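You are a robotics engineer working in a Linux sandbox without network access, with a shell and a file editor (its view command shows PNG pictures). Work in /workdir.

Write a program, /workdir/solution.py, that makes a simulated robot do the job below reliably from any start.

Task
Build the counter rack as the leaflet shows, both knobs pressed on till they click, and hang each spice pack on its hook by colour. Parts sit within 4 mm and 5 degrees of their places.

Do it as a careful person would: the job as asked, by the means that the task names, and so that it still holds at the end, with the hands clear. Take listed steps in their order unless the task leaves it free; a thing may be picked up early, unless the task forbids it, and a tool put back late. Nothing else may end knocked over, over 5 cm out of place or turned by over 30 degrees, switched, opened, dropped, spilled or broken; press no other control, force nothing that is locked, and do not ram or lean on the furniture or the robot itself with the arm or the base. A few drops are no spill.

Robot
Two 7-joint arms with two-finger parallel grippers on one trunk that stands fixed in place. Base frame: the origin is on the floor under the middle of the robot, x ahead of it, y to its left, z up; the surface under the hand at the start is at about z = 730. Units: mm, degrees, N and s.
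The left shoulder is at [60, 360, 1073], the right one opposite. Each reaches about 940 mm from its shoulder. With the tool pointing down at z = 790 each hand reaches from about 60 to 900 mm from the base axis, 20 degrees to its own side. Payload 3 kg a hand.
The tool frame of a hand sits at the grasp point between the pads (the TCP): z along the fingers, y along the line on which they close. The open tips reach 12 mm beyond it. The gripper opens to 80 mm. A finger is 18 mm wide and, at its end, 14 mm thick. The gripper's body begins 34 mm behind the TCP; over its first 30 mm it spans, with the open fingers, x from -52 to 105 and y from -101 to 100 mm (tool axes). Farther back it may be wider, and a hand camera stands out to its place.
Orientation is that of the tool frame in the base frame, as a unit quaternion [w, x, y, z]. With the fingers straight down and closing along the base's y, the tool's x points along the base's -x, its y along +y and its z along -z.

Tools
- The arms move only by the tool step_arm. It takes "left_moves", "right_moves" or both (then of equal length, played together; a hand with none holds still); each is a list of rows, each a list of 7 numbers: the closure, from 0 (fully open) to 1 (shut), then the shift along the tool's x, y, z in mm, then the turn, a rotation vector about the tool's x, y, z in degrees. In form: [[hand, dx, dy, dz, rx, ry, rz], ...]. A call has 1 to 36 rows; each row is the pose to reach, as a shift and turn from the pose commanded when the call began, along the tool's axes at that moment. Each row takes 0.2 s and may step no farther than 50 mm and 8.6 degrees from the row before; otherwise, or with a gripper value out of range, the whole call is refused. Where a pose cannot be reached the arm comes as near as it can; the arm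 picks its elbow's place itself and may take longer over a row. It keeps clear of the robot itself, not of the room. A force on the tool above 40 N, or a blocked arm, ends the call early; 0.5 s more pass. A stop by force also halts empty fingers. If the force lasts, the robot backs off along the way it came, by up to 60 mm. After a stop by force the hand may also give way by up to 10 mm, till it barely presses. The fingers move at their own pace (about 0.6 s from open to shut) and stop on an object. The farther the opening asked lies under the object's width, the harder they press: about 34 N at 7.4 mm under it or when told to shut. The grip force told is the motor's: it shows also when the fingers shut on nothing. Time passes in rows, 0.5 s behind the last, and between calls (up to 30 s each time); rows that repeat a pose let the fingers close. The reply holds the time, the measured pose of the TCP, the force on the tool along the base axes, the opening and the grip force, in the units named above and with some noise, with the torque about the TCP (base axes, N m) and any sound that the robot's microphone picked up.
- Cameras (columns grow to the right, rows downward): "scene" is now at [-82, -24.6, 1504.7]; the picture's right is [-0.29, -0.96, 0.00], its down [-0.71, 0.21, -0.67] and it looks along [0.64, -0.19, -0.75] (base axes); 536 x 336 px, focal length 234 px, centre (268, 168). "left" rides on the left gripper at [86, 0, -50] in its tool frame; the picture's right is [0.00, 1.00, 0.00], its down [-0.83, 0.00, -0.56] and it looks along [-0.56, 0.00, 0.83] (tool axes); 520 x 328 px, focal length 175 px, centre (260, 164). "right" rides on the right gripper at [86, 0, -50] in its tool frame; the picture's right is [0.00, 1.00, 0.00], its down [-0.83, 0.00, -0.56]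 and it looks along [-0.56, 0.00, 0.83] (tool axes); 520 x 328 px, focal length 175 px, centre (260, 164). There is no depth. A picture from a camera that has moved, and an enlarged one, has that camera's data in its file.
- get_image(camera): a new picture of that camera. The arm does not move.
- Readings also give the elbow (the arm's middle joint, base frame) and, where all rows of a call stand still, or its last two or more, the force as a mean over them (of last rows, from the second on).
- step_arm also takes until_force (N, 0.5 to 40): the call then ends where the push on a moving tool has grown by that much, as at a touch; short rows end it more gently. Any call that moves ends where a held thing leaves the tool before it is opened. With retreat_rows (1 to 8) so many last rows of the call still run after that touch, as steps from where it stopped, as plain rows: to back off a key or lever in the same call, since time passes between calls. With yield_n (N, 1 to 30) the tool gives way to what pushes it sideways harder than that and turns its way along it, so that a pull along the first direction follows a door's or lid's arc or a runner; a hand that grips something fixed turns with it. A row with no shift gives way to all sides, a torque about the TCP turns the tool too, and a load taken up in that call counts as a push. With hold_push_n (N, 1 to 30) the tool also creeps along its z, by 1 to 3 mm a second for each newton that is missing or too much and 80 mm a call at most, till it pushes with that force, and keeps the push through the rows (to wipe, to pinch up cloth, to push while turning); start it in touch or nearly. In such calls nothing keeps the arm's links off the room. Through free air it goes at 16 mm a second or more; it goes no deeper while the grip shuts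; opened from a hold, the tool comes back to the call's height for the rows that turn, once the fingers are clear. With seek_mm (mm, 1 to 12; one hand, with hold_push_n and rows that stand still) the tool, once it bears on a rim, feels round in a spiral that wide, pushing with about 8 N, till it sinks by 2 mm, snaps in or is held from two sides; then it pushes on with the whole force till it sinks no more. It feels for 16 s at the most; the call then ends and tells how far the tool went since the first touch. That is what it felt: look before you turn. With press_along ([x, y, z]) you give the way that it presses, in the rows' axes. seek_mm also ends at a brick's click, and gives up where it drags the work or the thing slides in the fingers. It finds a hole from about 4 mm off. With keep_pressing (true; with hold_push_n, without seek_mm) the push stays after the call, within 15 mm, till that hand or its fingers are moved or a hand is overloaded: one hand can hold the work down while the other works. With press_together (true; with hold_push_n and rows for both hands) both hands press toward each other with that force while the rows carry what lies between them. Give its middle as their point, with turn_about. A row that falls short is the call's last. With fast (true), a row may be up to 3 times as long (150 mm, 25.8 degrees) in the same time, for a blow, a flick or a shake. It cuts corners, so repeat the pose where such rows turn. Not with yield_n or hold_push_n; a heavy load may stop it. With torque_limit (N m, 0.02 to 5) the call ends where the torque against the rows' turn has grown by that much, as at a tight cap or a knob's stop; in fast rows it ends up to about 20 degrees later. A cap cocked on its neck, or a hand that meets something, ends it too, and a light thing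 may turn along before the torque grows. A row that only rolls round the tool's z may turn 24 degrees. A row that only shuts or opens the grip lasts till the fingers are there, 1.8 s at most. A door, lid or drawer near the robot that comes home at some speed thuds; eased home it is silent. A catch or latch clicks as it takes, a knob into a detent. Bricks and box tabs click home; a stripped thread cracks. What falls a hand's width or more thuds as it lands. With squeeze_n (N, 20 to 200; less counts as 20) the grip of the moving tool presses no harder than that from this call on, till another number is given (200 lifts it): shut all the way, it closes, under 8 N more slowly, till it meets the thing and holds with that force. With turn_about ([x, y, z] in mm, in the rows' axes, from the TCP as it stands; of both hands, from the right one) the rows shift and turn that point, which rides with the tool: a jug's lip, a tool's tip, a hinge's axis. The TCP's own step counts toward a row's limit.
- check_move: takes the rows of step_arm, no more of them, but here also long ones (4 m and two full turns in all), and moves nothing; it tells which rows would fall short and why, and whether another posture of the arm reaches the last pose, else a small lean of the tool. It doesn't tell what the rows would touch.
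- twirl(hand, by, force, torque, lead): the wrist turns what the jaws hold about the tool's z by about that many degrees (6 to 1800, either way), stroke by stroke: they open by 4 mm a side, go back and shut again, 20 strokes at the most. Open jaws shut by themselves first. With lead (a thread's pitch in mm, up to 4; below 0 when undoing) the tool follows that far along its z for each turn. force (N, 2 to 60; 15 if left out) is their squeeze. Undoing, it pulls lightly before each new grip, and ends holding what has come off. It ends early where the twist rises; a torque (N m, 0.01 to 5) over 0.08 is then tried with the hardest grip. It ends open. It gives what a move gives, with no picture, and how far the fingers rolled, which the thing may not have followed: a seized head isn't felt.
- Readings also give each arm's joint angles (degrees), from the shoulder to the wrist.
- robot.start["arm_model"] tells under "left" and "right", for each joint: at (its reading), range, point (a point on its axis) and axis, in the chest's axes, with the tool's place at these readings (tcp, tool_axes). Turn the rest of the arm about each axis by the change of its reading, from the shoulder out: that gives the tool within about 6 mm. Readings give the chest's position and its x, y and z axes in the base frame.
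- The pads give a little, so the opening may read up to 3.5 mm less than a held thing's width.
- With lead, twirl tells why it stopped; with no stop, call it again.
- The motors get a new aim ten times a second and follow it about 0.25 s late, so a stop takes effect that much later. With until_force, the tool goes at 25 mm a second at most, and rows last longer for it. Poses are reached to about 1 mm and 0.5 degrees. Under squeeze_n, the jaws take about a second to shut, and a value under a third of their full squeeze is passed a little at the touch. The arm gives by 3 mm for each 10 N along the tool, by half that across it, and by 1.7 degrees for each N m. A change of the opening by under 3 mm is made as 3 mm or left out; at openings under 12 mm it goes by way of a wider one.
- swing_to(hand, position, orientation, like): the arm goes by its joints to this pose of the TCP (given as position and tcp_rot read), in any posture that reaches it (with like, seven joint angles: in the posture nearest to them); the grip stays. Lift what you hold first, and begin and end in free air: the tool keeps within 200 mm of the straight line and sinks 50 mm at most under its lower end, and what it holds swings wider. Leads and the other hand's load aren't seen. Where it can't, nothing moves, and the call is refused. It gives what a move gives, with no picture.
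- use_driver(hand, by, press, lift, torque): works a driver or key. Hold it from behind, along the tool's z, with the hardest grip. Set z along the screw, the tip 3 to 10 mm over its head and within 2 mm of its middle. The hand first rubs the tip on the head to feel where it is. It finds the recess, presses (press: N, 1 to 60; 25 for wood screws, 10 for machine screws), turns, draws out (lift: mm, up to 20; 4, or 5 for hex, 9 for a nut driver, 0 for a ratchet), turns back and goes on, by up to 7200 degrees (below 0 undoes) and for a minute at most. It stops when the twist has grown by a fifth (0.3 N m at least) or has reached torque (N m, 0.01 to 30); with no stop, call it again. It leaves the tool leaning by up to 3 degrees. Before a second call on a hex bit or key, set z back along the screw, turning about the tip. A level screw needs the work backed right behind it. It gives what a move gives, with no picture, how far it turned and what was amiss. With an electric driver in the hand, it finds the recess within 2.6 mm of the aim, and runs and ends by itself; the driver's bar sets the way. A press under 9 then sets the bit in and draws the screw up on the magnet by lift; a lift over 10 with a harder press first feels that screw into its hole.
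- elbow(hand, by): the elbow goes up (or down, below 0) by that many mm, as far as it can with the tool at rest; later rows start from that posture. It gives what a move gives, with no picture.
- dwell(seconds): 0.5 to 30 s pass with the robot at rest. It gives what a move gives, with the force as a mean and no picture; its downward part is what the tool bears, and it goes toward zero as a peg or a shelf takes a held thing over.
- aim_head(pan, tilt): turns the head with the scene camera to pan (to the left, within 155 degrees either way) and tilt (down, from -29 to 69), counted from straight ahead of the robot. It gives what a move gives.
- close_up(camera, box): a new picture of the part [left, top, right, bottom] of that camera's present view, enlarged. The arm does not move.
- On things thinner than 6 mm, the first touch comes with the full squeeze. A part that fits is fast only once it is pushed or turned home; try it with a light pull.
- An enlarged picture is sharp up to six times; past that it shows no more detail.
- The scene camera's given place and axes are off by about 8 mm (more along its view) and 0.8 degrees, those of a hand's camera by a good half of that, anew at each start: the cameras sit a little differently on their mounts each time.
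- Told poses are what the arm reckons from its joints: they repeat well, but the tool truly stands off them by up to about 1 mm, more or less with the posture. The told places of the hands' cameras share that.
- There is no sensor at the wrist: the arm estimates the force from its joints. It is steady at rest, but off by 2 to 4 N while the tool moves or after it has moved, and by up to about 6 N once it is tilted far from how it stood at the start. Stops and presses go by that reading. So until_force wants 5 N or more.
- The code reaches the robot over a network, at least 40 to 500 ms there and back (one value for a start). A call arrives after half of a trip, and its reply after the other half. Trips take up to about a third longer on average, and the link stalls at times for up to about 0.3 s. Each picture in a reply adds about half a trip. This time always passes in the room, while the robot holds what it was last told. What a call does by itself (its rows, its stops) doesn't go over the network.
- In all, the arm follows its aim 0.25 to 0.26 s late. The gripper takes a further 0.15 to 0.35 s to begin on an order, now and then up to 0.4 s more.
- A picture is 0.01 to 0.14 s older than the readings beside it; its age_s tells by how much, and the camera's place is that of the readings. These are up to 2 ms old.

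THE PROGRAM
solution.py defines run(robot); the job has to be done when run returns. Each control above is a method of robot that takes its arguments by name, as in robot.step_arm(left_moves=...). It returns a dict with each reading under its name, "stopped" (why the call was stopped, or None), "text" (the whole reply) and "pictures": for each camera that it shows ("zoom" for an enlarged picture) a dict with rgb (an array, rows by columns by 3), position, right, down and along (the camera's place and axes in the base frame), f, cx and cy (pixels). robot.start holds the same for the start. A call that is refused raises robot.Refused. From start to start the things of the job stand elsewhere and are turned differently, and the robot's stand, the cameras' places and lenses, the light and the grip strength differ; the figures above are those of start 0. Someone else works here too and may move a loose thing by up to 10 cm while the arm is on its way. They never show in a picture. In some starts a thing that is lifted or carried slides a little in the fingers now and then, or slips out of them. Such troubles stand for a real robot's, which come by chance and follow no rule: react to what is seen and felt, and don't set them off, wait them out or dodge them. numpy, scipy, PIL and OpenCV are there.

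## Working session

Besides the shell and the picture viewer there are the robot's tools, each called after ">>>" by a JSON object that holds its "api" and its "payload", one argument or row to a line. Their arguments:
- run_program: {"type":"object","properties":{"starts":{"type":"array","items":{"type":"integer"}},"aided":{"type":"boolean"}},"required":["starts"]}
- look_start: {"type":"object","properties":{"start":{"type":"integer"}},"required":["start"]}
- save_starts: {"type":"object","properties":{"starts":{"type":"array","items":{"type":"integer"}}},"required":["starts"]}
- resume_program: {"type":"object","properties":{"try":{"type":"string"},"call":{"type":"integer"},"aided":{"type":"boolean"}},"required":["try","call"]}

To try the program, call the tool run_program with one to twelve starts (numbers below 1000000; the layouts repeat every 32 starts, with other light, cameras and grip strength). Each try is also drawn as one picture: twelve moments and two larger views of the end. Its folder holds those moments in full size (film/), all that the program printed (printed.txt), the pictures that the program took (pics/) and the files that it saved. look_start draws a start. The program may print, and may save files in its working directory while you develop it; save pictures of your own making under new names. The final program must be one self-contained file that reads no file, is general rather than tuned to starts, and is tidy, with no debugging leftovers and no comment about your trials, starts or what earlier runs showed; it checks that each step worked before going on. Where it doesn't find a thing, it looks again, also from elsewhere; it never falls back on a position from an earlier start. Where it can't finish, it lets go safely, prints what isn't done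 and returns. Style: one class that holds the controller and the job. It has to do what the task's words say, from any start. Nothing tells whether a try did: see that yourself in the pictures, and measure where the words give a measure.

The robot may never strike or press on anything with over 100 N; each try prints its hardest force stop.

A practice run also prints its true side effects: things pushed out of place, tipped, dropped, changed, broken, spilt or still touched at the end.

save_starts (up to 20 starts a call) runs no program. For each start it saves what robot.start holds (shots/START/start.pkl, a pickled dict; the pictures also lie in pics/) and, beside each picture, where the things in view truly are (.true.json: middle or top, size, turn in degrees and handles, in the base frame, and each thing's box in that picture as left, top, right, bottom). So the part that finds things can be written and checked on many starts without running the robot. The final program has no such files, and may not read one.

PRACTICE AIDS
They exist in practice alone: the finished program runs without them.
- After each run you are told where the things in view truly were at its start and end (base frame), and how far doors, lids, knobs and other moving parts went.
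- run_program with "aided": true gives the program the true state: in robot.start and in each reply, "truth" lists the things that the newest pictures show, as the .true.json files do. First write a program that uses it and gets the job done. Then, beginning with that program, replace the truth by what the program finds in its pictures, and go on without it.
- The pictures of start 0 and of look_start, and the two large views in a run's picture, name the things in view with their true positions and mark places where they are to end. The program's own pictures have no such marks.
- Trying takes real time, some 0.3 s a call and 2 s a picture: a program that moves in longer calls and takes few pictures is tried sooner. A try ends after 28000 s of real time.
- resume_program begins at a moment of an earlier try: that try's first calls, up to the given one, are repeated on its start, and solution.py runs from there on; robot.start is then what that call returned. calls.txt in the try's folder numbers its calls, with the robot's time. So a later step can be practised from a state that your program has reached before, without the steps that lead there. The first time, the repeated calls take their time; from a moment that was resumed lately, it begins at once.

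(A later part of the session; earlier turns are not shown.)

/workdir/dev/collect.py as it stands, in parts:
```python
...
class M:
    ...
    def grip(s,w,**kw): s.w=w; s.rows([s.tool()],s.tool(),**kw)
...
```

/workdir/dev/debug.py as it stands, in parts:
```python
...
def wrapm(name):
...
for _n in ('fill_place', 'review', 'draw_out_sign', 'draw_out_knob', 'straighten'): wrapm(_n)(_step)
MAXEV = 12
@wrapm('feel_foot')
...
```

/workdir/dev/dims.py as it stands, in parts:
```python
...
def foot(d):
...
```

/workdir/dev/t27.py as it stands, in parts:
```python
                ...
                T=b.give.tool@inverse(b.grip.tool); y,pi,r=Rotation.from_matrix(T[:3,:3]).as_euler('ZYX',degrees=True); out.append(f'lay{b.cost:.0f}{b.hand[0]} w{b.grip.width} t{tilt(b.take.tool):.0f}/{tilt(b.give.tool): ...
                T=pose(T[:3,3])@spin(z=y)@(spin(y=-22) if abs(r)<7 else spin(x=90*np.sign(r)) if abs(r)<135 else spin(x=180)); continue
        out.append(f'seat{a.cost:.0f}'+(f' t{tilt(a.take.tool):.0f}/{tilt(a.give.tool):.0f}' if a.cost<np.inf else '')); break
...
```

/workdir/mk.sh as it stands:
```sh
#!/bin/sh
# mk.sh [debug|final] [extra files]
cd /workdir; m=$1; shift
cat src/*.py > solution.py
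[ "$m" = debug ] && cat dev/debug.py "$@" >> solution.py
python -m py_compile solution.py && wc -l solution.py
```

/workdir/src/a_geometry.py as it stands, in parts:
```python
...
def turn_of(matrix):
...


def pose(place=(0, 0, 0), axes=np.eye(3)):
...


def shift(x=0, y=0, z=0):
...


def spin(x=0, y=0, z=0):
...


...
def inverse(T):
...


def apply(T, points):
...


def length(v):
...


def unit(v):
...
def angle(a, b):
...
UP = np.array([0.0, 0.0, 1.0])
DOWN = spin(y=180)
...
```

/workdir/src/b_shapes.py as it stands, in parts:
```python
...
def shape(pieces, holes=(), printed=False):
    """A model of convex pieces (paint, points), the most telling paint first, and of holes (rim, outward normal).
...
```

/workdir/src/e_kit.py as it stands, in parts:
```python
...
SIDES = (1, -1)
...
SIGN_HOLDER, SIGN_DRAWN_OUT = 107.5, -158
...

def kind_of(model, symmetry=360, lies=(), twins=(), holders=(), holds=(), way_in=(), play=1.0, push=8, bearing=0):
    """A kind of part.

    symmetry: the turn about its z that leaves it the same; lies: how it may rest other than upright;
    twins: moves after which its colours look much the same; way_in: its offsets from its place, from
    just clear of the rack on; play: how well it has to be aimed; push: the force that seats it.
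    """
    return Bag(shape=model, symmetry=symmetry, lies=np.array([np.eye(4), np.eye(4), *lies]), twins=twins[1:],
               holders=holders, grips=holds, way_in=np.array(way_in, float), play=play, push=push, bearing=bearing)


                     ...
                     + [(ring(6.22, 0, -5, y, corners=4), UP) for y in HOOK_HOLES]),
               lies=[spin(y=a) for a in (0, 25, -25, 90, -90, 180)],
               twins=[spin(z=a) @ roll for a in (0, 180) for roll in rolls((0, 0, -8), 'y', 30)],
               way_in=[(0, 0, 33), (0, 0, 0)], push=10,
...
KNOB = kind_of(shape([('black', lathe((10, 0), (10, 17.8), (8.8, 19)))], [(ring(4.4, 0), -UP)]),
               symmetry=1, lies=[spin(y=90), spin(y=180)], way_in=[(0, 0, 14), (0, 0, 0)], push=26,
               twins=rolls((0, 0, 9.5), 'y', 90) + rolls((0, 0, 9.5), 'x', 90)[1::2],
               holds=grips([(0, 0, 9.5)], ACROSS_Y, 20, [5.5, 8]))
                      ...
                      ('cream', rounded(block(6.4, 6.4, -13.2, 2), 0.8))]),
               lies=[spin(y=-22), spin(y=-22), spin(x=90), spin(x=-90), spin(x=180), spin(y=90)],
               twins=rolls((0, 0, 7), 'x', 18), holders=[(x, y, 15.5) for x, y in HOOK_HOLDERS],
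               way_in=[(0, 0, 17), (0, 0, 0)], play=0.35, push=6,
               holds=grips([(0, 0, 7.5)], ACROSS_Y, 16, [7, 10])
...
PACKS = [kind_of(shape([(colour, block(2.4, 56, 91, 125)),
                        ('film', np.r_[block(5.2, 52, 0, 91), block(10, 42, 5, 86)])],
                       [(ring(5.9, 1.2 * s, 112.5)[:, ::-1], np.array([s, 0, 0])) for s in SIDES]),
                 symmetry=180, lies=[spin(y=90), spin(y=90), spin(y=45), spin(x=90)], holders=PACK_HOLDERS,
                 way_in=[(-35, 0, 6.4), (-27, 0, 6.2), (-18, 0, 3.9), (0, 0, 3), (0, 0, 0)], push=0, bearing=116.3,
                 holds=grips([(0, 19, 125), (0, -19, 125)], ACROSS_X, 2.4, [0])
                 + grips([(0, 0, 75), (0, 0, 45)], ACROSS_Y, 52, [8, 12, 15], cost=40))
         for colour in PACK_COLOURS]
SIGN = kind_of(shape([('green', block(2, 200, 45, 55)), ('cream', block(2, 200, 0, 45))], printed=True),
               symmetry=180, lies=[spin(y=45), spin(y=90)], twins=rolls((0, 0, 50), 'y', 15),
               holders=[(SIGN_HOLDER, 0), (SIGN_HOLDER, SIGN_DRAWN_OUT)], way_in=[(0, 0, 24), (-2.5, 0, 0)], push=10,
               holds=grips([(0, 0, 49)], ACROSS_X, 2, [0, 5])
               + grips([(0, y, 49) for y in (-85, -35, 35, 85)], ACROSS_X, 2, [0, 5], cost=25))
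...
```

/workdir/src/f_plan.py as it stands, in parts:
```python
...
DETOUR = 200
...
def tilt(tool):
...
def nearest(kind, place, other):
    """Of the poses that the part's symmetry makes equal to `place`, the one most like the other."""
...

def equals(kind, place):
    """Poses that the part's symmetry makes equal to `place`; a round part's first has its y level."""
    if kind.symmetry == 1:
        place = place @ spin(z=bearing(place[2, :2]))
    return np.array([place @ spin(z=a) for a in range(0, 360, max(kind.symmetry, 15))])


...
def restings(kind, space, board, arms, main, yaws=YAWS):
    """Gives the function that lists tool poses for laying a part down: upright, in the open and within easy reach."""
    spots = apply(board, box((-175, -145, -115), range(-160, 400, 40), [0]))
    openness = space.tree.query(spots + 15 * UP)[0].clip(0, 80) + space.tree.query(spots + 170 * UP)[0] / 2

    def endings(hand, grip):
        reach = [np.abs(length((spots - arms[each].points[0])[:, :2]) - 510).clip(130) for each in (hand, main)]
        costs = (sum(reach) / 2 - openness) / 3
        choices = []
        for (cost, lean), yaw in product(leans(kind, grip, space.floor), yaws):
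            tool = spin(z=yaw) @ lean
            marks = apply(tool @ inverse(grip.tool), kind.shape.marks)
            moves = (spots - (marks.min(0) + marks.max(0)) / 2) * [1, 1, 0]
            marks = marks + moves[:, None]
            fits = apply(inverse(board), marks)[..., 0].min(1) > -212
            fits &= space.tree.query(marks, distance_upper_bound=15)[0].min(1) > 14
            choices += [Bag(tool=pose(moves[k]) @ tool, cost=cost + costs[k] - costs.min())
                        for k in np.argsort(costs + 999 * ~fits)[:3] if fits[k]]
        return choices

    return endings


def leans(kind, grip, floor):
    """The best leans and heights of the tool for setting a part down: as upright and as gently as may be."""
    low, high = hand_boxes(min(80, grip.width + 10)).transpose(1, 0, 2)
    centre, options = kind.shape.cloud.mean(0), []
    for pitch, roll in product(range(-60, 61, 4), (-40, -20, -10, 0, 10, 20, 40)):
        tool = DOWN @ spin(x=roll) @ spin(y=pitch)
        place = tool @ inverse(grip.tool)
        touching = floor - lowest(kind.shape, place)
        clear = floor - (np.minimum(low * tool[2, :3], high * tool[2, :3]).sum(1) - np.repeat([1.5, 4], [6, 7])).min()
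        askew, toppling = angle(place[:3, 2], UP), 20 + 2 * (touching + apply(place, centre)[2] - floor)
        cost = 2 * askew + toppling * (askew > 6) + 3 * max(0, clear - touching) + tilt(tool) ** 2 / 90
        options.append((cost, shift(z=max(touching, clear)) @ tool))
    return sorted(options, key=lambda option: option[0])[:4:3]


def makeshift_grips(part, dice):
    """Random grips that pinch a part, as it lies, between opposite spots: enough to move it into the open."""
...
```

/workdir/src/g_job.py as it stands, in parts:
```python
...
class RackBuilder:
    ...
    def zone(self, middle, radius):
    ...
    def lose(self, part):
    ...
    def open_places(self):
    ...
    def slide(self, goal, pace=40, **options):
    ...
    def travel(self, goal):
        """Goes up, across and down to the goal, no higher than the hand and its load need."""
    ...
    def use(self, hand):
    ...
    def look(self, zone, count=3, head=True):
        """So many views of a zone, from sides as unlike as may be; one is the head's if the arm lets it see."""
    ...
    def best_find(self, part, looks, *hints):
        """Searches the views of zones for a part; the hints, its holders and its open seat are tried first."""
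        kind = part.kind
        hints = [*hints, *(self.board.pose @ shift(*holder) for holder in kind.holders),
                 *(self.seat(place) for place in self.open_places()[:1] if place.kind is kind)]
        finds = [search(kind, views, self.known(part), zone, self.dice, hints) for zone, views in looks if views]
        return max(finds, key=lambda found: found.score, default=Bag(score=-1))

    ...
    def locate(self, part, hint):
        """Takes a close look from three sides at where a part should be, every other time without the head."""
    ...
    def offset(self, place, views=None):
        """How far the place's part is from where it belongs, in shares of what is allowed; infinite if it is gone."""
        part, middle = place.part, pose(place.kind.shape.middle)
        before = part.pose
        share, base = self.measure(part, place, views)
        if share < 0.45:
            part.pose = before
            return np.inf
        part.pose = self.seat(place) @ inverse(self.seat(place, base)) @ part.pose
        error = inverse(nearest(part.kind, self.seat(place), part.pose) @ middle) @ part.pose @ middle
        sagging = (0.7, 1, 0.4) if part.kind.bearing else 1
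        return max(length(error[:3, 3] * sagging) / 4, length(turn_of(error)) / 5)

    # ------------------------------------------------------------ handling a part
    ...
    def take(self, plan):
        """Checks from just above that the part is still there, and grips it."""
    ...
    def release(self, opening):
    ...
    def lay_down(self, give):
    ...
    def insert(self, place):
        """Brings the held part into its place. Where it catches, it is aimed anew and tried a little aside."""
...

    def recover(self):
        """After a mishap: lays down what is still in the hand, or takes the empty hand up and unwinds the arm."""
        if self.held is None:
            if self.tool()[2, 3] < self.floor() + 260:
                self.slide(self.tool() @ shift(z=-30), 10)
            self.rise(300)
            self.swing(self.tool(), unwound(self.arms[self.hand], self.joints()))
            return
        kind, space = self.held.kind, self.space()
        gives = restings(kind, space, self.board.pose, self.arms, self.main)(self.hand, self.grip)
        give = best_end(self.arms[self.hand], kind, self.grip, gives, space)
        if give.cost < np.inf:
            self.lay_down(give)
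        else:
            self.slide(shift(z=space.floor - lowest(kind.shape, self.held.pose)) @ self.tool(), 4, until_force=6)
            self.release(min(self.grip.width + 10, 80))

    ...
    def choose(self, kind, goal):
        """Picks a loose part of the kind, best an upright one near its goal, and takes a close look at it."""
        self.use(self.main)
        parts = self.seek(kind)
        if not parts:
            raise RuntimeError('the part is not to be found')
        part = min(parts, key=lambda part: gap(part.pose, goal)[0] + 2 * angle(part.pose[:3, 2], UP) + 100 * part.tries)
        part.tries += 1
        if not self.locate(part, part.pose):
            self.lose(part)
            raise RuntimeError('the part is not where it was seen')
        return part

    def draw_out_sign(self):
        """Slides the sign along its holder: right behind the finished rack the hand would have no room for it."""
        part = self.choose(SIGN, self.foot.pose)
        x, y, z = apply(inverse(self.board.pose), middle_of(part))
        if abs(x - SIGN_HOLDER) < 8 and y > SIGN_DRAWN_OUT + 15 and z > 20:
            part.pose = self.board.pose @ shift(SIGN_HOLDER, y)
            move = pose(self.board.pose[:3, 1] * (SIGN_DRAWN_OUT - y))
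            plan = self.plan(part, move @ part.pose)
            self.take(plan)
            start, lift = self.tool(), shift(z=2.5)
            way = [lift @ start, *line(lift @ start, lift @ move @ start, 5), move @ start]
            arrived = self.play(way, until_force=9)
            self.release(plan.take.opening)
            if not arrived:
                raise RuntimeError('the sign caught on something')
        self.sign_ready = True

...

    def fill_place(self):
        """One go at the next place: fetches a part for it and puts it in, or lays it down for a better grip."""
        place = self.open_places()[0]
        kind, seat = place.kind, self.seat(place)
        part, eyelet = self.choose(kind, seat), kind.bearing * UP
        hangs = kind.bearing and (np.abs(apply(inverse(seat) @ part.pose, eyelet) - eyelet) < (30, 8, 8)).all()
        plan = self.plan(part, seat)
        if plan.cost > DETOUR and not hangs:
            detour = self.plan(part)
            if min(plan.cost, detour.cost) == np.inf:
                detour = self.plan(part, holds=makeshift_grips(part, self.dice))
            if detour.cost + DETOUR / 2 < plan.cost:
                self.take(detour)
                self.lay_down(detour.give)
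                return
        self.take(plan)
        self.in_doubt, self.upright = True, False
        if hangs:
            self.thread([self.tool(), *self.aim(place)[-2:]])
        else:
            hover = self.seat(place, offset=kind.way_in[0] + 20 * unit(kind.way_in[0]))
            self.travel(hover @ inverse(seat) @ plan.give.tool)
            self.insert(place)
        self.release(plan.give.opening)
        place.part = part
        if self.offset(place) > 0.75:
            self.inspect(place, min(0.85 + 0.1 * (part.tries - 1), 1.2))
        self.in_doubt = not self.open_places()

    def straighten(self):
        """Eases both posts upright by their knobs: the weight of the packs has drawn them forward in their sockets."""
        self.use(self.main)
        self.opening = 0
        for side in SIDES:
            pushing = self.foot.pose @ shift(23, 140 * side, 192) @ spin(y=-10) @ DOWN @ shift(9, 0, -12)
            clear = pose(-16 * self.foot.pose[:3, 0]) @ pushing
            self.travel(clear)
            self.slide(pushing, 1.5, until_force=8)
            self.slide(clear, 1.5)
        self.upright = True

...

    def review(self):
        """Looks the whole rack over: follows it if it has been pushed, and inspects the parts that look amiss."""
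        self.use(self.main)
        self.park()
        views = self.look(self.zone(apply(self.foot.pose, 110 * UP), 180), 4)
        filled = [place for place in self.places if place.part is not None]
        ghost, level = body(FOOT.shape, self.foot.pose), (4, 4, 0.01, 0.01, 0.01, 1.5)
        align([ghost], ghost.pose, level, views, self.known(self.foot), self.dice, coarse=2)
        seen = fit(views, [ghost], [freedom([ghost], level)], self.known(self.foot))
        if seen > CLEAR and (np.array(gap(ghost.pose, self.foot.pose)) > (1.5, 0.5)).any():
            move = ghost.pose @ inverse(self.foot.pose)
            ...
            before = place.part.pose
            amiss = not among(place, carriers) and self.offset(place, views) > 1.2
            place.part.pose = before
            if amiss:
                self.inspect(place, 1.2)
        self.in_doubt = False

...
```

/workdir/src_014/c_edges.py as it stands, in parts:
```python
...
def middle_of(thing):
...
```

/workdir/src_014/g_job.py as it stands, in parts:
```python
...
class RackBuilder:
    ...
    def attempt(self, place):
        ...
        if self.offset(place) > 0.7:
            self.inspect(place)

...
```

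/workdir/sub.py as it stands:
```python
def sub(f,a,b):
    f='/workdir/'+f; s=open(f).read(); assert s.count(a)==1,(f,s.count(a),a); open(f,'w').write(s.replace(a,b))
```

```bash
cd /workdir; cp -r src src_028; ls runs/028_start78/state_* | tr '\n' ' '; cd dev; export PYTHONWARNINGS=ignore; sed -i 's/abs(r)<7/abs(r)<11/' t27.py; (timeout 560 python t27.py 028_start78/state_358 10 > /tmp/before.txt &) ; cd ..; sleep 5; cat > /tmp/e1.py <<'EOF'
from sub import sub
sub('src/e_kit.py', '''def kind_of(model, symmetry=360, lies=(), twins=(), holders=(), holds=(), way_in=(), play=1.0, push=8, bearing=0):
    """A kind of part.

    symmetry: the turn about its z that leaves it the same; lies: how it may rest other than upright;
    twins: moves after which its colours look much the same; way_in: its offsets from its place, from
    just clear of the rack on; play: how well it has to be aimed; push: the force that seats it.
    """
    return Bag(shape=model, symmetry=symmetry, lies=np.array([np.eye(4), np.eye(4), *lies]), twins=twins[1:],
               holders=holders, grips=holds, way_in=np.array(way_in, float), play=play, push=push, bearing=bearing)
''', '''def kind_of(model, symmetry=360, lies=(), steady=6, twins=(), holders=(), holds=(), way_in=(), play=1.0, push=8,
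            bearing=0, slack=(4, 4, 4, 5, 5, 5)):
    """A kind of part.

    symmetry: the turn about its z that leaves it the same; lies: how it may rest other than upright;
    steady: the lean from which it rights itself; twins: moves after which its colours look much the same;
    way_in: its offsets from its place, from just clear of the rack on; play: how well it has to be aimed;
    push: the force that seats it; bearing: the height at which it hangs;
    slack: the shifts and turns by which it may look off its place and yet be home.
    """
    return Bag(shape=model, symmetry=symmetry, lies=np.array([np.eye(4), np.eye(4), *lies]), steady=steady,
               twins=twins[1:], holders=holders, grips=holds, way_in=np.array(way_in, float), play=play, push=push,
               bearing=bearing, slack=np.reshape(slack, (2, 3)))
''')
sub('src/e_kit.py', '''               lies=[spin(y=a) for a in (0, 25, -25, 90, -90, 180)],
''', '''               lies=[spin(y=a) for a in (0, 25, -25, 90, -90, 180)], steady=35,
''')
sub('src/e_kit.py', '''               symmetry=1, lies=[spin(y=90), spin(y=180)], way_in=[(0, 0, 14), (0, 0, 0)], push=26,
''', '''               symmetry=1, lies=[spin(y=90), spin(y=180)], steady=25,
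               way_in=[(0, 0, 14), (0, 0, 0)], push=26, slack=(8, 8, 8, 20, 20, 20),
''')
sub('src/e_kit.py', '''spin(x=-90), spin(x=180), spin(y=90)],
''', '''spin(x=-90), spin(x=180), spin(y=90)], steady=11,
''')
sub('src/e_kit.py', "play=0.35, push=6,", "play=0.35, push=6, slack=(8, 8, 6, 15, 15, 15),")
sub('src/e_kit.py', '''push=0, bearing=116.3,
''', '''push=0, bearing=116.3,
                 slack=(5.5, 4, 10, 5, 5, 5),
''')
sub('src/f_plan.py', '''def equals(kind, place):''', '''def misplacement(part, seat):
    """How far a part is from a seat, in shares of its slack."""
    middle = pose(part.shape.middle)
    error = inverse(nearest(part.kind, seat, part.pose) @ middle) @ part.pose @ middle
    return length(np.array([error[:3, 3], turn_of(error)]) / part.kind.slack).max()


def hangs(part, seat):
    """Whether a pack is anywhere on the hook of its seat."""
    eyelet = part.kind.bearing * UP
    return eyelet.any() and (np.abs(apply(inverse(seat) @ part.pose, eyelet) - eyelet) < (35, 12, 12)).all()


def equals(kind, place):''')
sub('src/f_plan.py', '''    """Gives the function that lists tool poses for laying a part down: upright, in the open and within easy reach."""
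''', '''    """Gives the function that lists tool poses for laying a part down in the open and within easy reach.

    A part that cannot be set upright had best have its top toward the arm, which leans that way most easily.
    """
''')
sub('src/f_plan.py', '''            marks = apply(tool @ inverse(grip.tool), kind.shape.marks)
''', '''            place = tool @ inverse(grip.tool)
            marks = apply(place, kind.shape.marks)
''')
sub('src/f_plan.py', '''            choices += [Bag(tool=pose(moves[k]) @ tool, cost=cost + costs[k] - costs.min())
''', '''            averted = 30 * unit(spots - arms[main].points[0]) @ (place[:3, 2] * [1, 1, 0])
            choices += [Bag(tool=pose(moves[k]) @ tool, cost=cost + costs[k] - costs.min() + averted[k])
''')
sub('src/f_plan.py', '''        askew, toppling = angle(place[:3, 2], UP), 20 + 2 * (touching + apply(place, centre)[2] - floor)
        cost = 2 * askew + toppling * (askew > 6) + 3 * max(0, clear - touching) + tilt(tool) ** 2 / 90
''', '''        askew = angle(place[:3, 2], UP)
        toppling = 10 + max(0, 90 - askew) + touching + apply(place, centre)[2] - floor
        cost = 2 * (askew + toppling * (askew > kind.steady)) + 3 * max(0, clear - touching) + tilt(tool) ** 2 / 90
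''')
sub('src/g_job.py', '''        """How far the place's part is from where it belongs, in shares of what is allowed; infinite if it is gone."""
        part, middle = place.part, pose(place.kind.shape.middle)
        before = part.pose
''', '''        """Measures how far the place's part is from its seat, in shares of its slack; infinite if it is not seen."""
        part, before = place.part, place.part.pose
''')
sub('src/g_job.py', '''        error = inverse(nearest(part.kind, self.seat(place), part.pose) @ middle) @ part.pose @ middle
        sagging = (0.7, 1, 0.4) if part.kind.bearing else 1
        return max(length(error[:3, 3] * sagging) / 4, length(turn_of(error)) / 5)
''', '''        return misplacement(part, self.seat(place))
''')
sub('src/g_job.py', '''        """Searches the views of zones for a part; the hints, its holders and its open seat are tried first."""
        kind = part.kind
        hints = [*hints, *(self.board.pose @ shift(*holder) for holder in kind.holders),
                 *(self.seat(place) for place in self.open_places()[:1] if place.kind is kind)]
''', '''        """Searches the views of zones for a part; the hints, its holders and the way to its seat are tried first."""
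        kind = part.kind
        ready = [place for place in self.open_places() if place.kind is kind and place.bases[0].part][:1]
        hints = [*hints, *(self.board.pose @ shift(*holder) for holder in kind.holders),
                 *(self.seat(place, offset=share * kind.way_in[0]) for place in ready for share in (0, 0.25, 0.5))]
''')
sub('src/g_job.py', '''            raise RuntimeError('the part is not where it was seen')
        return part

''', '''            raise RuntimeError('the part is not where it was seen')
        if kind is SIGN:
            # Its lower edge is easily mistaken for its shadow, so the upper one tells if it stands in its holder.
            x, y, z = apply(inverse(self.board.pose) @ part.pose, 55 * UP)
            if np.hypot(x - SIGN_HOLDER, z - 55) < 7:
                part.pose = self.board.pose @ shift(SIGN_HOLDER, y)
        return part

''')
sub('src/g_job.py', '''            part.pose = self.board.pose @ shift(SIGN_HOLDER, y)
            move =''', '''            move =''')
s = open('src/g_job.py').read()
a, b = s.index('    def fill_place(self):'), s.index('    def review(self):')
s = s[:a] + '''    def fill_place(self):
        """One go at the next place: fetches a part for it and puts it in, or lays it down for a better grip."""
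        place = self.open_places()[0]
        seat = self.seat(place)
        part = self.choose(place.kind, seat)
        if hangs(part, seat):
            self.push_back(apply(seat, (-3, 0, part.kind.bearing - 7)), 36, opening=18)
            part.pose = nearest(part.kind, seat, part.pose)
        elif misplacement(part, seat) > 0.7:
            plan = self.plan(part, seat)
            if plan.cost > DETOUR and self.lay_better(part, plan.cost):
                return
            self.take(plan)
            self.in_doubt, self.upright = True, False
            hover = self.seat(place, offset=part.kind.way_in[0] + 20 * unit(part.kind.way_in[0]))
            self.travel(hover @ inverse(seat) @ plan.give.tool)
            self.insert(place)
            self.release(plan.give.opening)
        place.part = part
        if self.offset(place) > 0.75:
            self.inspect(place)
        self.in_doubt = not self.open_places()

    def lay_better(self, part, cost):
        """Lays a part down anew, if that is clearly easier than what seating it from where it lies would cost."""
        detour = self.plan(part)
        if min(cost, detour.cost) == np.inf:
            detour = self.plan(part, holds=makeshift_grips(part, self.dice))
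        if detour.cost + DETOUR / 2 >= cost:
            return False
        self.take(detour)
        self.lay_down(detour.give)
        return True

    def straighten(self):
        """Eases both posts upright by their knobs: the weight of the packs has drawn them forward in their sockets."""
        self.use(self.main)
        for side in SIDES:
            self.push_back(apply(self.foot.pose, (23, 140 * side, 192)), 16, opening=0)
        self.upright = True

    def inspect(self, place):
        """Looks at a placed part from several sides, and frees the place if the part is not right in it."""
        part = place.part
        offset = self.offset(place, self.look(self.zone(middle_of(part), part.shape.radius + 30), 4))
        if offset > min(0.8 + 0.1 * part.tries, 1.2):
            place.part = None
            if offset == np.inf and not self.locate(part, part.pose):
                self.lose(part)
            raise RuntimeError(f'the {place.name} does not sit right')

''' + s[b:]
open('src/g_job.py', 'w').write(s)
sub('src/g_job.py', "self.offset(place, views) > 1.2", "self.offset(place, views) > 0.9")
sub('src/g_job.py', "self.inspect(place, 1.2)", "self.inspect(place)")
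sub('src/g_job.py', '''    def recover(self):''', '''    def push_back(self, spot, run_up, opening):
        """With the sides of the fingertips, gently pushes what is before a spot of the rack back as far as the spot."""
        pushing = pose(spot, self.foot.pose) @ spin(y=-10) @ DOWN @ shift(9, 0, -12)
        clear = pose(-run_up * self.foot.pose[:3, 0]) @ pushing
        self.opening = opening
        self.travel(clear)
        self.slide(pushing, 1.5, until_force=8)
        self.slide(clear, 1.5)

    def recover(self):''')
sub('dev/debug.py', 'MAXEV = 12', 'MAXEV = 40')
EOF
PYTHONPATH=. python /tmp/e1.py; grep -n "^def unit\|^def length\|^def pose\|^class Bag\|^Bag\|import" -A2 src/a_geometry.py | head -50; cd dev; timeout 540 python t27.py 028_start78/state_358 10 > /tmp/after.txt; cat /tmp/before.txt; echo; cat /tmp/after.txt
```

```text
runs/028_start78/state_116.pkl runs/028_start78/state_132.pkl runs/028_start78/state_141.pkl runs/028_start78/state_172.pkl runs/028_start78/state_199.pkl runs/028_start78/state_229.pkl runs/028_start78/state_244.pkl runs/028_start78/state_254.pkl runs/028_start78/state_289.pkl runs/028_start78/state_30.pkl runs/028_start78/state_318.pkl runs/028_start78/state_341.pkl runs/028_start78/state_358.pkl runs/028_start78/state_374.pkl runs/028_start78/state_391.pkl runs/028_start78/state_410.pkl runs/028_start78/state_427.pkl runs/028_start78/state_441.pkl runs/028_start78/state_468.pkl runs/028_start78/state_484.pkl runs/028_start78/state_515.pkl runs/028_start78/state_530.pkl runs/028_start78/state_540.pkl runs/028_start78/state_567.pkl runs/028_start78/state_63.pkl runs/028_start78/state_88.pkl 10:from collections import Counter
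11:from contextlib import suppress
12:from itertools import product
13:from types import SimpleNamespace as Bag
14-
15:import cv2
16:import numpy as np
17:from scipy.spatial import ConvexHull, cKDTree
18:from scipy.spatial.transform import Rotation
19-
20-
--
31:def pose(place=(0, 0, 0), axes=np.eye(3)):
32-    T = np.eye(4)
33-    T[:3, :3], T[:3, 3] = axes[:3, :3], place
--
61:def length(v):
62-    return np.linalg.norm(v, axis=-1)
63-
--
65:def unit(v):
66-    return v / np.maximum(length(v), 1e-9)[..., None]
67-
180 lay357r w14 t30/44 (0,0,106) > lay154r w14 t30/60 (0,0,-0) > seat74 t22/0
180 lay357r w16 t30/48 (90,78,180) > lay358r w16 t15/48 (90,63,180) > lay358r w16 t15/48 (90,63,180) > lay358r w16 t15/48 (90,63,180) > lay358r w16 t15/48 (90,63,180)
90 lay216r w14 t15/36 (-45,0,39) > lay177r w14 t30/60 (0,0,-0) > seat74 t22/0
90 lay167r w14 t30/60 (0,0,-0) > seat74 t22/0
90 lay152r w14 t45/40 (-45,0,5) > seat69 t22/0

180 lay337r w14 t30/44 (0,0,106) > lay154r w14 t30/60 (0,0,-0) > seat74 t22/0
180 lay337r w16 t30/48 (90,78,180) > lay339r w16 t15/48 (90,63,180) > lay340r w16 t15/48 (90,63,180) > lay340r w16 t15/48 (90,63,180) > lay340r w16 t15/48 (90,63,180)
90 lay251r w14 t0/0 (-45,0,90) > lay176r w14 t30/60 (0,0,-0) > seat74 t22/0
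90 lay167r w14 t30/60 (0,0,-0) > seat74 t22/0
90 lay136r w14 t45/36 (-45,0,9) > seat69 t22/0
180 lay343r w16 t30/48 (90,78,180) > lay339r w16 t15/48 (90,63,180) > lay340r w16 t15/48 (90,63,180) > lay340r w16 t15/48 (90,63,180) > lay340r w16 t15/48 (90,63,180)
180 lay359r w14 t45/32 (-45,-0,103) > lay176r w14 t30/60 (0,0,-0) > seat74 t22/0
90 lay248r w14 t0/0 (-45,0,90) > lay176r w14 t30/60 (0,0,-0) > seat74 t22/0
180 lay336r w14 t45/32 (135,0,-103) > lay169r w14 t30/60 (180,0,-0) > seat81 t22/0
180 lay338r w16 t15/48 (90,63,180) > lay340r w16 t15/48 (90,63,180) > lay340r w16 t15/48 (90,63,180) > lay340r w16 t15/48 (90,63,180) > lay340r w16 t15/48 (90,63,180)
```

```bash
cd /workdir; python - <<'EOF'
from sub import sub
sub('dev/t27.py', "T=pose(T[:3,3])@spin(z=y)@(spin(y=-22) if", "T=pose(T[:3,3])@spin(z=y)@(spin(y=90)@spin(x=r) if pi>45 else spin(y=-22) if")
EOF
cd dev; export PYTHONWARNINGS=ignore; timeout 400 python t27.py 028_start78/state_358 6; cd ..; ./mk.sh debug; python -c "import solution"
```

```text
180 lay337r w14 t30/44 (0,0,106) > lay154r w14 t30/60 (0,0,-0) > seat74 t22/0
180 lay337r w16 t30/48 (90,78,180) > lay136r w16 t30/56 (-90,4,0) > seat69 t22/0
90 lay251r w14 t0/0 (-45,0,90) > lay176r w14 t30/60 (0,0,-0) > seat74 t22/0
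90 lay167r w14 t30/60 (0,0,-0) > seat74 t22/0
90 lay136r w14 t45/36 (-45,0,9) > seat69 t22/0
180 lay343r w16 t30/48 (90,78,180) > lay136r w16 t30/56 (-90,4,0) > seat69 t22/0
1998 solution.py
```

```bash
cd /workdir; cat > dev/x_short.py <<'EOF'

# practice: hangs the green and the red pack short; the red one stays unnoticed till the review
@wrapm('thread')
def _(old, s, way):
    if s.held.kind in (PACKS[0], PACKS[2]) if False else any(s.held.kind is PACKS[k] for k in (0, 2)):
        way = way[:3] + [pose(3 * s.foot.pose[:3, 0] - 3.5 * UP) @ way[2]]
    return old(s, way)
@wrapm('offset')
def _(old, s, place, *a):
    if place.kind is PACKS[2] and s.open_places():
        place.part.pose = nearest(place.kind, s.seat(place), place.part.pose); return 0
    return old(s, place, *a)
EOF
./mk.sh debug dev/x_short.py; python -c "import solution"
```

```text
2010 solution.py
```

>>> {"api": "run_program", "payload": {
  "starts": [66,72,78,79,46,36,45,51]
}}

```text
start 66: the program ran to its end; ended at 1239 s after 695 calls; force stops 0; side effects: none; picture: runs/029_start66/film.png
truly, at the start (base frame, mm): rack post middle [670.0, -115.0, 833.0], turned -90.0 degrees; rack post middle [670.0, -545.0, 833.0], turned -90.0 degrees; hook rail middle [473.0, -369.0, 760.0], turned -95.0 degrees; display hook middle [581.0, -105.0, 756.0], turned -90.0 degrees; pepper pack middle [510.0, -570.0, 802.0], turned -90.0 degrees; display hook middle [496.0, -50.0, 756.0], turned -90.0 degrees; turmeric pack middle [600.0, -570.0, 802.0], turned -90.0 degrees; display hook middle [555.0, 4.0, 745.0], turned 178.0 degrees; chilli pack middle [510.0, -658.0, 802.0], turned -90.0 degrees; display hook middle [464.0, 50.0, 745.0], turned -155.0 degrees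; cinnamon pack middle [600.0, -658.0, 802.0], turned -90.0 degrees; card sign middle [705.0, -330.0, 767.0], turned -90.0 degrees; post knob middle [455.0, -144.0, 750.0], turned -22.0 degrees; post knob middle [385.0, -615.0, 750.0], turned -43.0 degrees; kitchen scale tare button middle [714.0, 295.0, 779.0], slid to -0.0 (shut 0.0, open 2.0)
truly, at the end (base frame, mm): rack post middle [625.0, -190.0, 838.0], turned -87.0 degrees; rack post middle [625.0, -470.0, 838.0], turned 56.0 degrees; hook rail middle [624.0, -330.0, 921.0], turned -90.0 degrees; display hook middle [594.0, -234.0, 918.0], turned -90.0 degrees; pepper pack middle [588.0, -234.0, 870.0], turned -90.0 degrees; display hook middle [593.0, -298.0, 918.0], turned -90.0 degrees; turmeric pack middle [589.0, -299.0, 870.0], turned -90.0 degrees; display hook middle [593.0, -362.0, 918.0], turned -90.0 degrees; chilli pack middle [593.0, -362.0, 871.0], turned -90.0 degrees; display hook middle [593.0, -426.0, 918.0], turned -90.0 degrees; cinnamon pack middle [588.0, -426.0, 870.0], turned -90.0 degrees; card sign middle [630.0, -330.0, 948.0], turned -90.0 degrees; post knob middle [624.0, -190.0, 930.0], turned 13.0 degrees; post knob middle [623.0, -470.0, 930.0], turned 62.0 degrees
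truly, parts that move: kitchen scale tare button slides from 0 (shut) to 2 (open) mm: -0 at the start, -0 to -0 on the way, -0 at the end
The rack is built and the packs hang on it.
2243s cpu 156 green pack: green pack does not sit right; green pack: green pack does not sit right; review: red pack does not sit right; red pack: part is not to be found

start 72: the program ran to its end; ended at 994 s after 599 calls; force stops 0; side effects: none; picture: runs/029_start72/film.png
truly, at the start (base frame, mm): rack post middle [670.0, -115.0, 833.0], turned -90.0 degrees; rack post middle [670.0, -545.0, 833.0], turned -90.0 degrees; hook rail middle [438.0, -261.0, 765.0], turned -83.0 degrees; display hook middle [567.0, -79.0, 748.0], turned -124.0 degrees; pepper pack middle [510.0, -570.0, 802.0], turned -90.0 degrees; display hook middle [435.0, -22.0, 745.0], turned -12.0 degrees; turmeric pack middle [600.0, -570.0, 802.0], turned -90.0 degrees; display hook middle [540.0, -18.0, 745.0], turned -91.0 degrees; chilli pack middle [510.0, -658.0, 802.0], turned -90.0 degrees; display hook middle [492.0, 80.0, 745.0], turned 162.0 degrees; cinnamon pack middle [600.0, -658.0, 802.0], turned -90.0 degrees; card sign middle [705.0, -330.0, 767.0], turned -90.0 degrees; post knob middle [379.0, -66.0, 750.0], turned 171.0 degrees; post knob middle [397.0, -564.0, 750.0], turned -84.0 degrees; counter rack work board middle [555.0, -330.0, 753.0], turned -90.0 degrees; rack foot middle [598.0, -330.0, 763.0], turned -90.0 degrees
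truly, at the end (base frame, mm): rack post middle [625.0, -190.0, 838.0], turned -18.0 degrees; rack post middle [624.0, -470.0, 838.0], turned 50.0 degrees; hook rail middle [623.0, -330.0, 921.0], turned -90.0 degrees; display hook middle [593.0, -426.0, 918.0], turned -90.0 degrees; pepper pack middle [588.0, -235.0, 870.0], turned -90.0 degrees; display hook middle [593.0, -299.0, 918.0], turned -90.0 degrees; turmeric pack middle [589.0, -299.0, 870.0], turned -91.0 degrees; display hook middle [594.0, -235.0, 918.0], turned -90.0 degrees; chilli pack middle [592.0, -363.0, 871.0], turned -90.0 degrees; display hook middle [593.0, -362.0, 918.0], turned -90.0 degrees; cinnamon pack middle [588.0, -427.0, 870.0], turned -90.0 degrees; card sign middle [630.0, -331.0, 948.0], turned -90.0 degrees; post knob middle [624.0, -190.0, 930.0], turned -153.0 degrees; post knob middle [623.0, -470.0, 930.0], turned -4.0 degrees
truly, parts that move: kitchen scale tare button slides from 0 (shut) to 2 (open) mm: -0 at the start, -0 to -0 on the way, -0 at the end
The rack is built and the packs hang on it.
1990s cpu 152 laid hook r; laid hook r; green pack: green pack does not sit right; review: red pack does not sit right

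start 78: the program ran to its end; ended at 1206 s after 648 calls; force stops 0; side effects: none; picture: runs/029_start78/film.png
truly, at the start (base frame, mm): rack post middle [620.0, -65.0, 833.0], turned -90.0 degrees; rack post middle [620.0, -495.0, 833.0], turned -90.0 degrees; hook rail middle [448.0, -292.0, 757.0], turned 93.0 degrees; display hook middle [528.0, -67.0, 753.0], turned 122.0 degrees; pepper pack middle [460.0, -520.0, 802.0], turned -90.0 degrees; display hook middle [392.0, 49.0, 745.0], turned -53.0 degrees; turmeric pack middle [550.0, -520.0, 802.0], turned -90.0 degrees; display hook middle [506.0, 7.0, 745.0], turned -19.0 degrees; chilli pack middle [460.0, -608.0, 802.0], turned -90.0 degrees; cinnamon pack middle [550.0, -608.0, 802.0], turned -90.0 degrees; card sign middle [655.0, -280.0, 767.0], turned -90.0 degrees; post knob middle [362.0, -94.0, 750.0], turned 65.0 degrees; post knob middle [366.0, -536.0, 750.0], turned -80.0 degrees; counter rack work board middle [505.0, -280.0, 753.0], turned -90.0 degrees; rack foot middle [548.0, -280.0, 763.0], turned -90.0 degrees; counter rack leaflet middle [821.0, -211.0, 863.0], turned -89.0 degrees
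truly, at the end (base frame, mm): rack post middle [575.0, -140.0, 838.0], turned 20.0 degrees; rack post middle [575.0, -420.0, 838.0], turned 79.0 degrees; hook rail middle [574.0, -280.0, 921.0], turned -90.0 degrees; display hook middle [544.0, -184.0, 918.0], turned -90.0 degrees; pepper pack middle [538.0, -183.0, 870.0], turned -90.0 degrees; display hook middle [544.0, -312.0, 918.0], turned -90.0 degrees; turmeric pack middle [542.0, -247.0, 871.0], turned -89.0 degrees; display hook middle [544.0, -248.0, 918.0], turned -90.0 degrees; chilli pack middle [543.0, -311.0, 871.0], turned -90.0 degrees; cinnamon pack middle [541.0, -376.0, 871.0], turned -90.0 degrees; card sign middle [580.0, -280.0, 948.0], turned -90.0 degrees; post knob middle [574.0, -140.0, 930.0], turned 88.0 degrees
truly, parts that move: kitchen scale tare button slides from 0 (shut) to 2 (open) mm: -0 at the start, -0 to -0 on the way, -0 at the end
The rack is built and the packs hang on it.
2275s cpu 141 rail: part slipped out of fingers; rail: part slipped out of fingers; miss knob; miss knob; green pack: green pack does not sit right; review: red pack does not sit right

start 79: the program ran to its end; ended at 566 s after 380 calls; force stops 0; side effects: none; picture: runs/029_start79/film.png
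truly, at the start (base frame, mm): rack post middle [520.0, -15.0, 833.0], turned -90.0 degrees; rack post middle [520.0, -445.0, 833.0], turned -90.0 degrees; hook rail middle [329.0, -171.0, 757.0], turned -87.0 degrees; display hook middle [431.0, -5.0, 756.0], turned -90.0 degrees; pepper pack middle [360.0, -470.0, 802.0], turned -90.0 degrees; display hook middle [346.0, 50.0, 756.0], turned -90.0 degrees; turmeric pack middle [450.0, -470.0, 802.0], turned -90.0 degrees; display hook middle [467.0, 71.0, 745.0], turned -75.0 degrees; chilli pack middle [360.0, -558.0, 802.0], turned -90.0 degrees; display hook middle [366.0, 177.0, 745.0], turned 173.0 degrees; cinnamon pack middle [450.0, -558.0, 802.0], turned -90.0 degrees; card sign middle [555.0, -230.0, 767.0], turned -90.0 degrees; post knob middle [313.0, 13.0, 750.0], turned 42.0 degrees; post knob middle [274.0, -371.0, 750.0], turned -96.0 degrees; rack foot middle [448.0, -230.0, 763.0], turned -90.0 degrees; counter rack leaflet middle [711.0, -257.0, 863.0], turned -89.0 degrees
truly, at the end (base frame, mm): rack post middle [475.0, -90.0, 837.0], turned 0.0 degrees; rack post middle [475.0, -370.0, 837.0], turned 84.0 degrees; hook rail middle [476.0, -229.0, 921.0], turned -90.0 degrees; display hook middle [446.0, -134.0, 920.0], turned -90.0 degrees; pepper pack middle [360.0, -470.0, 802.0], turned -90.0 degrees; display hook middle [446.0, -197.0, 920.0], turned -90.0 degrees; turmeric pack middle [450.0, -470.0, 802.0], turned -90.0 degrees; display hook middle [446.0, -261.0, 920.0], turned -90.0 degrees; chilli pack middle [360.0, -558.0, 802.0], turned -90.0 degrees; display hook middle [366.0, 177.0, 745.0], turned 173.0 degrees; cinnamon pack middle [450.0, -558.0, 802.0], turned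 -90.0 degrees; card sign middle [555.0, -388.0, 767.0], turned -90.0 degrees; post knob middle [475.0, -90.0, 930.0], turned 99.0 degrees; post knob middle [475.0, -370.0, 930.0], turned -46.0 degrees; jar lid middle [890.0, 380.0, 869.0], turned -90.0 degrees; kitchen scale tare button middle [564.0, 395.0, 779.0], slid to -0.0 (shut 0.0, open 2.0)
truly, parts that move: kitchen scale tare button slides from 0 (shut) to 2 (open) mm: -0 at the start, -0 to -0 on the way, -0 at the end
Not done: hook 4, green pack, yellow pack, red pack, blue pack, sign (the arm fell short).
1152s cpu 92 draw_out_sign: arm fell short; laid knob r; hook 3: arm fell short; hook 3: arm fell short; hook 4: arm fell short; hook 4: arm fell short; hook 4: arm fell short; hook 4: arm fell short; hook 4: arm fell short; hook 4: arm fell short; hook 4: arm fell short; hook 4: arm fell short; hook 4: arm fell short; hook 4: arm fell short; hook 4: arm fell short; hook 4: arm fell short; hook 4: arm fell short; hook 4: arm fell short; hook 4: arm fell short; hook 4: arm fell short

start 46: the program ran to its end; ended at 913 s after 549 calls; force stops 0; side effects: none; picture: runs/029_start46/film.png
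truly, at the start (base frame, mm): rack post middle [620.0, -65.0, 833.0], turned -90.0 degrees; rack post middle [620.0, -495.0, 833.0], turned -90.0 degrees; hook rail middle [448.0, -292.0, 757.0], turned 93.0 degrees; display hook middle [528.0, -68.0, 753.0], turned 122.0 degrees; pepper pack middle [460.0, -520.0, 802.0], turned -90.0 degrees; display hook middle [392.0, 49.0, 745.0], turned -53.0 degrees; turmeric pack middle [550.0, -520.0, 802.0], turned -90.0 degrees; display hook middle [506.0, 7.0, 745.0], turned -19.0 degrees; chilli pack middle [460.0, -608.0, 802.0], turned -90.0 degrees; display hook middle [452.0, 114.0, 745.0], turned -86.0 degrees; cinnamon pack middle [550.0, -608.0, 802.0], turned -90.0 degrees; card sign middle [655.0, -280.0, 767.0], turned -90.0 degrees; post knob middle [362.0, -94.0, 750.0], turned 65.0 degrees; post knob middle [366.0, -536.0, 750.0], turned -80.0 degrees; rack foot middle [547.0, -280.0, 763.0], turned -90.0 degrees; counter rack work board middle [505.0, -280.0, 753.0], turned -90.0 degrees
truly, at the end (base frame, mm): rack post middle [575.0, -140.0, 838.0], turned -54.0 degrees; rack post middle [575.0, -420.0, 837.0], turned 70.0 degrees; hook rail middle [574.0, -281.0, 921.0], turned -90.0 degrees; display hook middle [544.0, -184.0, 918.0], turned -90.0 degrees; pepper pack middle [537.0, -184.0, 870.0], turned -89.0 degrees; display hook middle [544.0, -313.0, 918.0], turned -90.0 degrees; turmeric pack middle [540.0, -248.0, 870.0], turned -90.0 degrees; display hook middle [544.0, -248.0, 918.0], turned -90.0 degrees; chilli pack middle [543.0, -313.0, 871.0], turned -90.0 degrees; display hook middle [544.0, -377.0, 918.0], turned -90.0 degrees; cinnamon pack middle [539.0, -377.0, 870.0],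 turned -90.0 degrees; card sign middle [580.0, -280.0, 948.0], turned -90.0 degrees; post knob middle [573.0, -140.0, 930.0], turned 95.0 degrees; post knob middle [573.0, -420.0, 930.0], turned 1.0 degrees
truly, parts that move: kitchen scale tare button slides from 0 (shut) to 2 (open) mm: -0 at the start, -0 to -0 on the way, -0 at the end
The rack is built and the packs hang on it.
1785s cpu 136 green pack: green pack does not sit right; review: red pack does not sit right

start 36: the program ran to its end; ended at 920 s after 550 calls; force stops 0; side effects: none; picture: runs/029_start36/film.png
truly, at the start (base frame, mm): rack post middle [670.0, -65.0, 833.0], turned -90.0 degrees; rack post middle [670.0, -495.0, 833.0], turned -90.0 degrees; hook rail middle [476.0, -213.0, 761.0], turned -104.0 degrees; display hook middle [581.0, -55.0, 756.0], turned -90.0 degrees; pepper pack middle [510.0, -520.0, 802.0], turned -90.0 degrees; display hook middle [600.0, 37.0, 745.0], turned 102.0 degrees; turmeric pack middle [600.0, -520.0, 802.0], turned -90.0 degrees; display hook middle [581.0, 0.0, 756.0], turned -90.0 degrees; chilli pack middle [510.0, -608.0, 802.0], turned -90.0 degrees; display hook middle [592.0, 133.0, 745.0], turned 106.0 degrees; cinnamon pack middle [600.0, -608.0, 802.0], turned -90.0 degrees; card sign middle [705.0, -280.0, 767.0], turned -90.0 degrees; post knob middle [397.0, -51.0, 750.0], turned -156.0 degrees; post knob middle [440.0, -502.0, 750.0], turned -34.0 degrees; counter rack work board middle [555.0, -280.0, 753.0], turned -90.0 degrees; rack foot middle [597.0, -280.0, 763.0], turned -90.0 degrees
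truly, at the end (base frame, mm): rack post middle [624.0, -140.0, 838.0], turned -16.0 degrees; rack post middle [624.0, -420.0, 838.0], turned 78.0 degrees; hook rail middle [624.0, -280.0, 921.0], turned -90.0 degrees; display hook middle [593.0, -184.0, 918.0], turned -90.0 degrees; pepper pack middle [587.0, -184.0, 870.0], turned -89.0 degrees; display hook middle [594.0, -312.0, 918.0], turned -90.0 degrees; turmeric pack middle [592.0, -248.0, 871.0], turned -90.0 degrees; display hook middle [594.0, -248.0, 918.0], turned -90.0 degrees; chilli pack middle [592.0, -312.0, 871.0], turned -90.0 degrees; display hook middle [594.0, -376.0, 918.0], turned -90.0 degrees; cinnamon pack middle [590.0, -376.0, 871.0], turned -90.0 degrees; card sign middle [630.0, -280.0, 948.0], turned -90.0 degrees; post knob middle [623.0, -140.0, 930.0], turned -123.0 degrees; post knob middle [623.0, -420.0, 930.0], turned 48.0 degrees
truly, parts that move: kitchen scale tare button slides from 0 (shut) to 2 (open) mm: -0 at the start, -0 to -0 on the way, -0 at the end
The rack is built and the packs hang on it.
1780s cpu 115 green pack: green pack does not sit right; review: red pack does not sit right

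start 45: the program ran to its end; ended at 1139 s after 712 calls; force stops 0; side effects: none; picture: runs/029_start45/film.png
truly, at the start (base frame, mm): rack post middle [720.0, -65.0, 833.0], turned -90.0 degrees; rack post middle [720.0, -495.0, 833.0], turned -90.0 degrees; hook rail middle [540.0, -304.0, 757.0], turned -80.0 degrees; display hook middle [631.0, -55.0, 756.0], turned -90.0 degrees; pepper pack middle [560.0, -520.0, 802.0], turned -90.0 degrees; display hook middle [563.0, -5.0, 753.0], turned -169.0 degrees; turmeric pack middle [650.0, -520.0, 802.0], turned -90.0 degrees; display hook middle [632.0, -4.0, 745.0], turned 35.0 degrees; chilli pack middle [560.0, -608.0, 802.0], turned -90.0 degrees; display hook middle [568.0, 75.0, 753.0], turned -50.0 degrees; cinnamon pack middle [650.0, -608.0, 802.0], turned -90.0 degrees; card sign middle [755.0, -280.0, 767.0], turned -90.0 degrees; post knob middle [454.0, -70.0, 750.0], turned 82.0 degrees; post knob middle [463.0, -382.0, 750.0], turned 144.0 degrees; counter rack work board middle [605.0, -280.0, 753.0], turned -90.0 degrees; rack foot middle [647.0, -280.0, 763.0], turned -90.0 degrees
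truly, at the end (base frame, mm): rack post middle [674.0, -140.0, 838.0], turned -56.0 degrees; rack post middle [674.0, -420.0, 838.0], turned -13.0 degrees; hook rail middle [673.0, -280.0, 921.0], turned -90.0 degrees; display hook middle [643.0, -185.0, 918.0], turned -90.0 degrees; pepper pack middle [636.0, -185.0, 870.0], turned -90.0 degrees; display hook middle [643.0, -248.0, 918.0], turned -90.0 degrees; turmeric pack middle [639.0, -248.0, 870.0], turned -90.0 degrees; display hook middle [643.0, -313.0, 918.0], turned -90.0 degrees; chilli pack middle [643.0, -313.0, 871.0], turned -90.0 degrees; display hook middle [642.0, -376.0, 918.0], turned -90.0 degrees; cinnamon pack middle [639.0, -376.0, 870.0], turned -90.0 degrees; card sign middle [679.0, -281.0, 948.0], turned -90.0 degrees; post knob middle [672.0, -140.0, 930.0], turned 108.0 degrees; post knob middle [672.0, -420.0, 930.0], turned -166.0 degrees
truly, parts that move: kitchen scale tare button slides from 0 (shut) to 2 (open) mm: -0 at the start, -0 to -0 on the way, -0 at the end
The rack is built and the packs hang on it.
2180s cpu 157 green pack: green pack does not sit right; review: red pack does not sit right; red pack: red pack does not sit right; red pack: part is not where it was seen; red pack: part is not to be found; short

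start 51: the program ran to its end; ended at 925 s after 575 calls; force stops 0; side effects: none; picture: runs/029_start51/film.png
truly, at the start (base frame, mm): rack post middle [670.0, -115.0, 833.0], turned -90.0 degrees; rack post middle [670.0, -545.0, 833.0], turned -90.0 degrees; hook rail middle [384.0, -281.0, 757.0], turned -86.0 degrees; display hook middle [574.0, -113.0, 753.0], turned 89.0 degrees; pepper pack middle [510.0, -570.0, 802.0], turned -90.0 degrees; display hook middle [496.0, -50.0, 756.0], turned -90.0 degrees; turmeric pack middle [600.0, -570.0, 802.0], turned -90.0 degrees; display hook middle [596.0, -11.0, 745.0], turned 92.0 degrees; chilli pack middle [510.0, -658.0, 802.0], turned -90.0 degrees; display hook middle [489.0, 20.0, 745.0], turned 25.0 degrees; cinnamon pack middle [600.0, -658.0, 802.0], turned -90.0 degrees; card sign middle [705.0, -330.0, 767.0], turned -90.0 degrees; post knob middle [461.0, -208.0, 750.0], turned 42.0 degrees; post knob middle [428.0, -470.0, 750.0], turned -106.0 degrees; kitchen scale tare button middle [714.0, 295.0, 779.0], slid to -0.0 (shut 0.0, open 2.0); counter rack work board middle [555.0, -330.0, 753.0], turned -90.0 degrees
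truly, at the end (base frame, mm): rack post middle [625.0, -190.0, 838.0], turned 42.0 degrees; rack post middle [625.0, -470.0, 838.0], turned -5.0 degrees; hook rail middle [624.0, -330.0, 921.0], turned -90.0 degrees; display hook middle [594.0, -234.0, 918.0], turned -90.0 degrees; pepper pack middle [587.0, -233.0, 870.0], turned -90.0 degrees; display hook middle [594.0, -298.0, 918.0], turned -90.0 degrees; turmeric pack middle [587.0, -299.0, 870.0], turned -90.0 degrees; display hook middle [594.0, -362.0, 918.0], turned -90.0 degrees; chilli pack middle [593.0, -362.0, 871.0], turned -90.0 degrees; display hook middle [593.0, -427.0, 918.0], turned -90.0 degrees; cinnamon pack middle [590.0, -428.0, 870.0], turned -91.0 degrees; card sign middle [630.0, -330.0, 948.0], turned -90.0 degrees; post knob middle [624.0, -190.0, 930.0], turned 69.0 degrees; post knob middle [624.0, -470.0, 930.0], turned 9.0 degrees
truly, parts that move: kitchen scale tare button slides from 0 (shut) to 2 (open) mm: -0 at the start, -0 to -0 on the way, -0 at the end
The rack is built and the packs hang on it.
1844s cpu 133 green pack: green pack does not sit right; review: red pack does not sit right
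```

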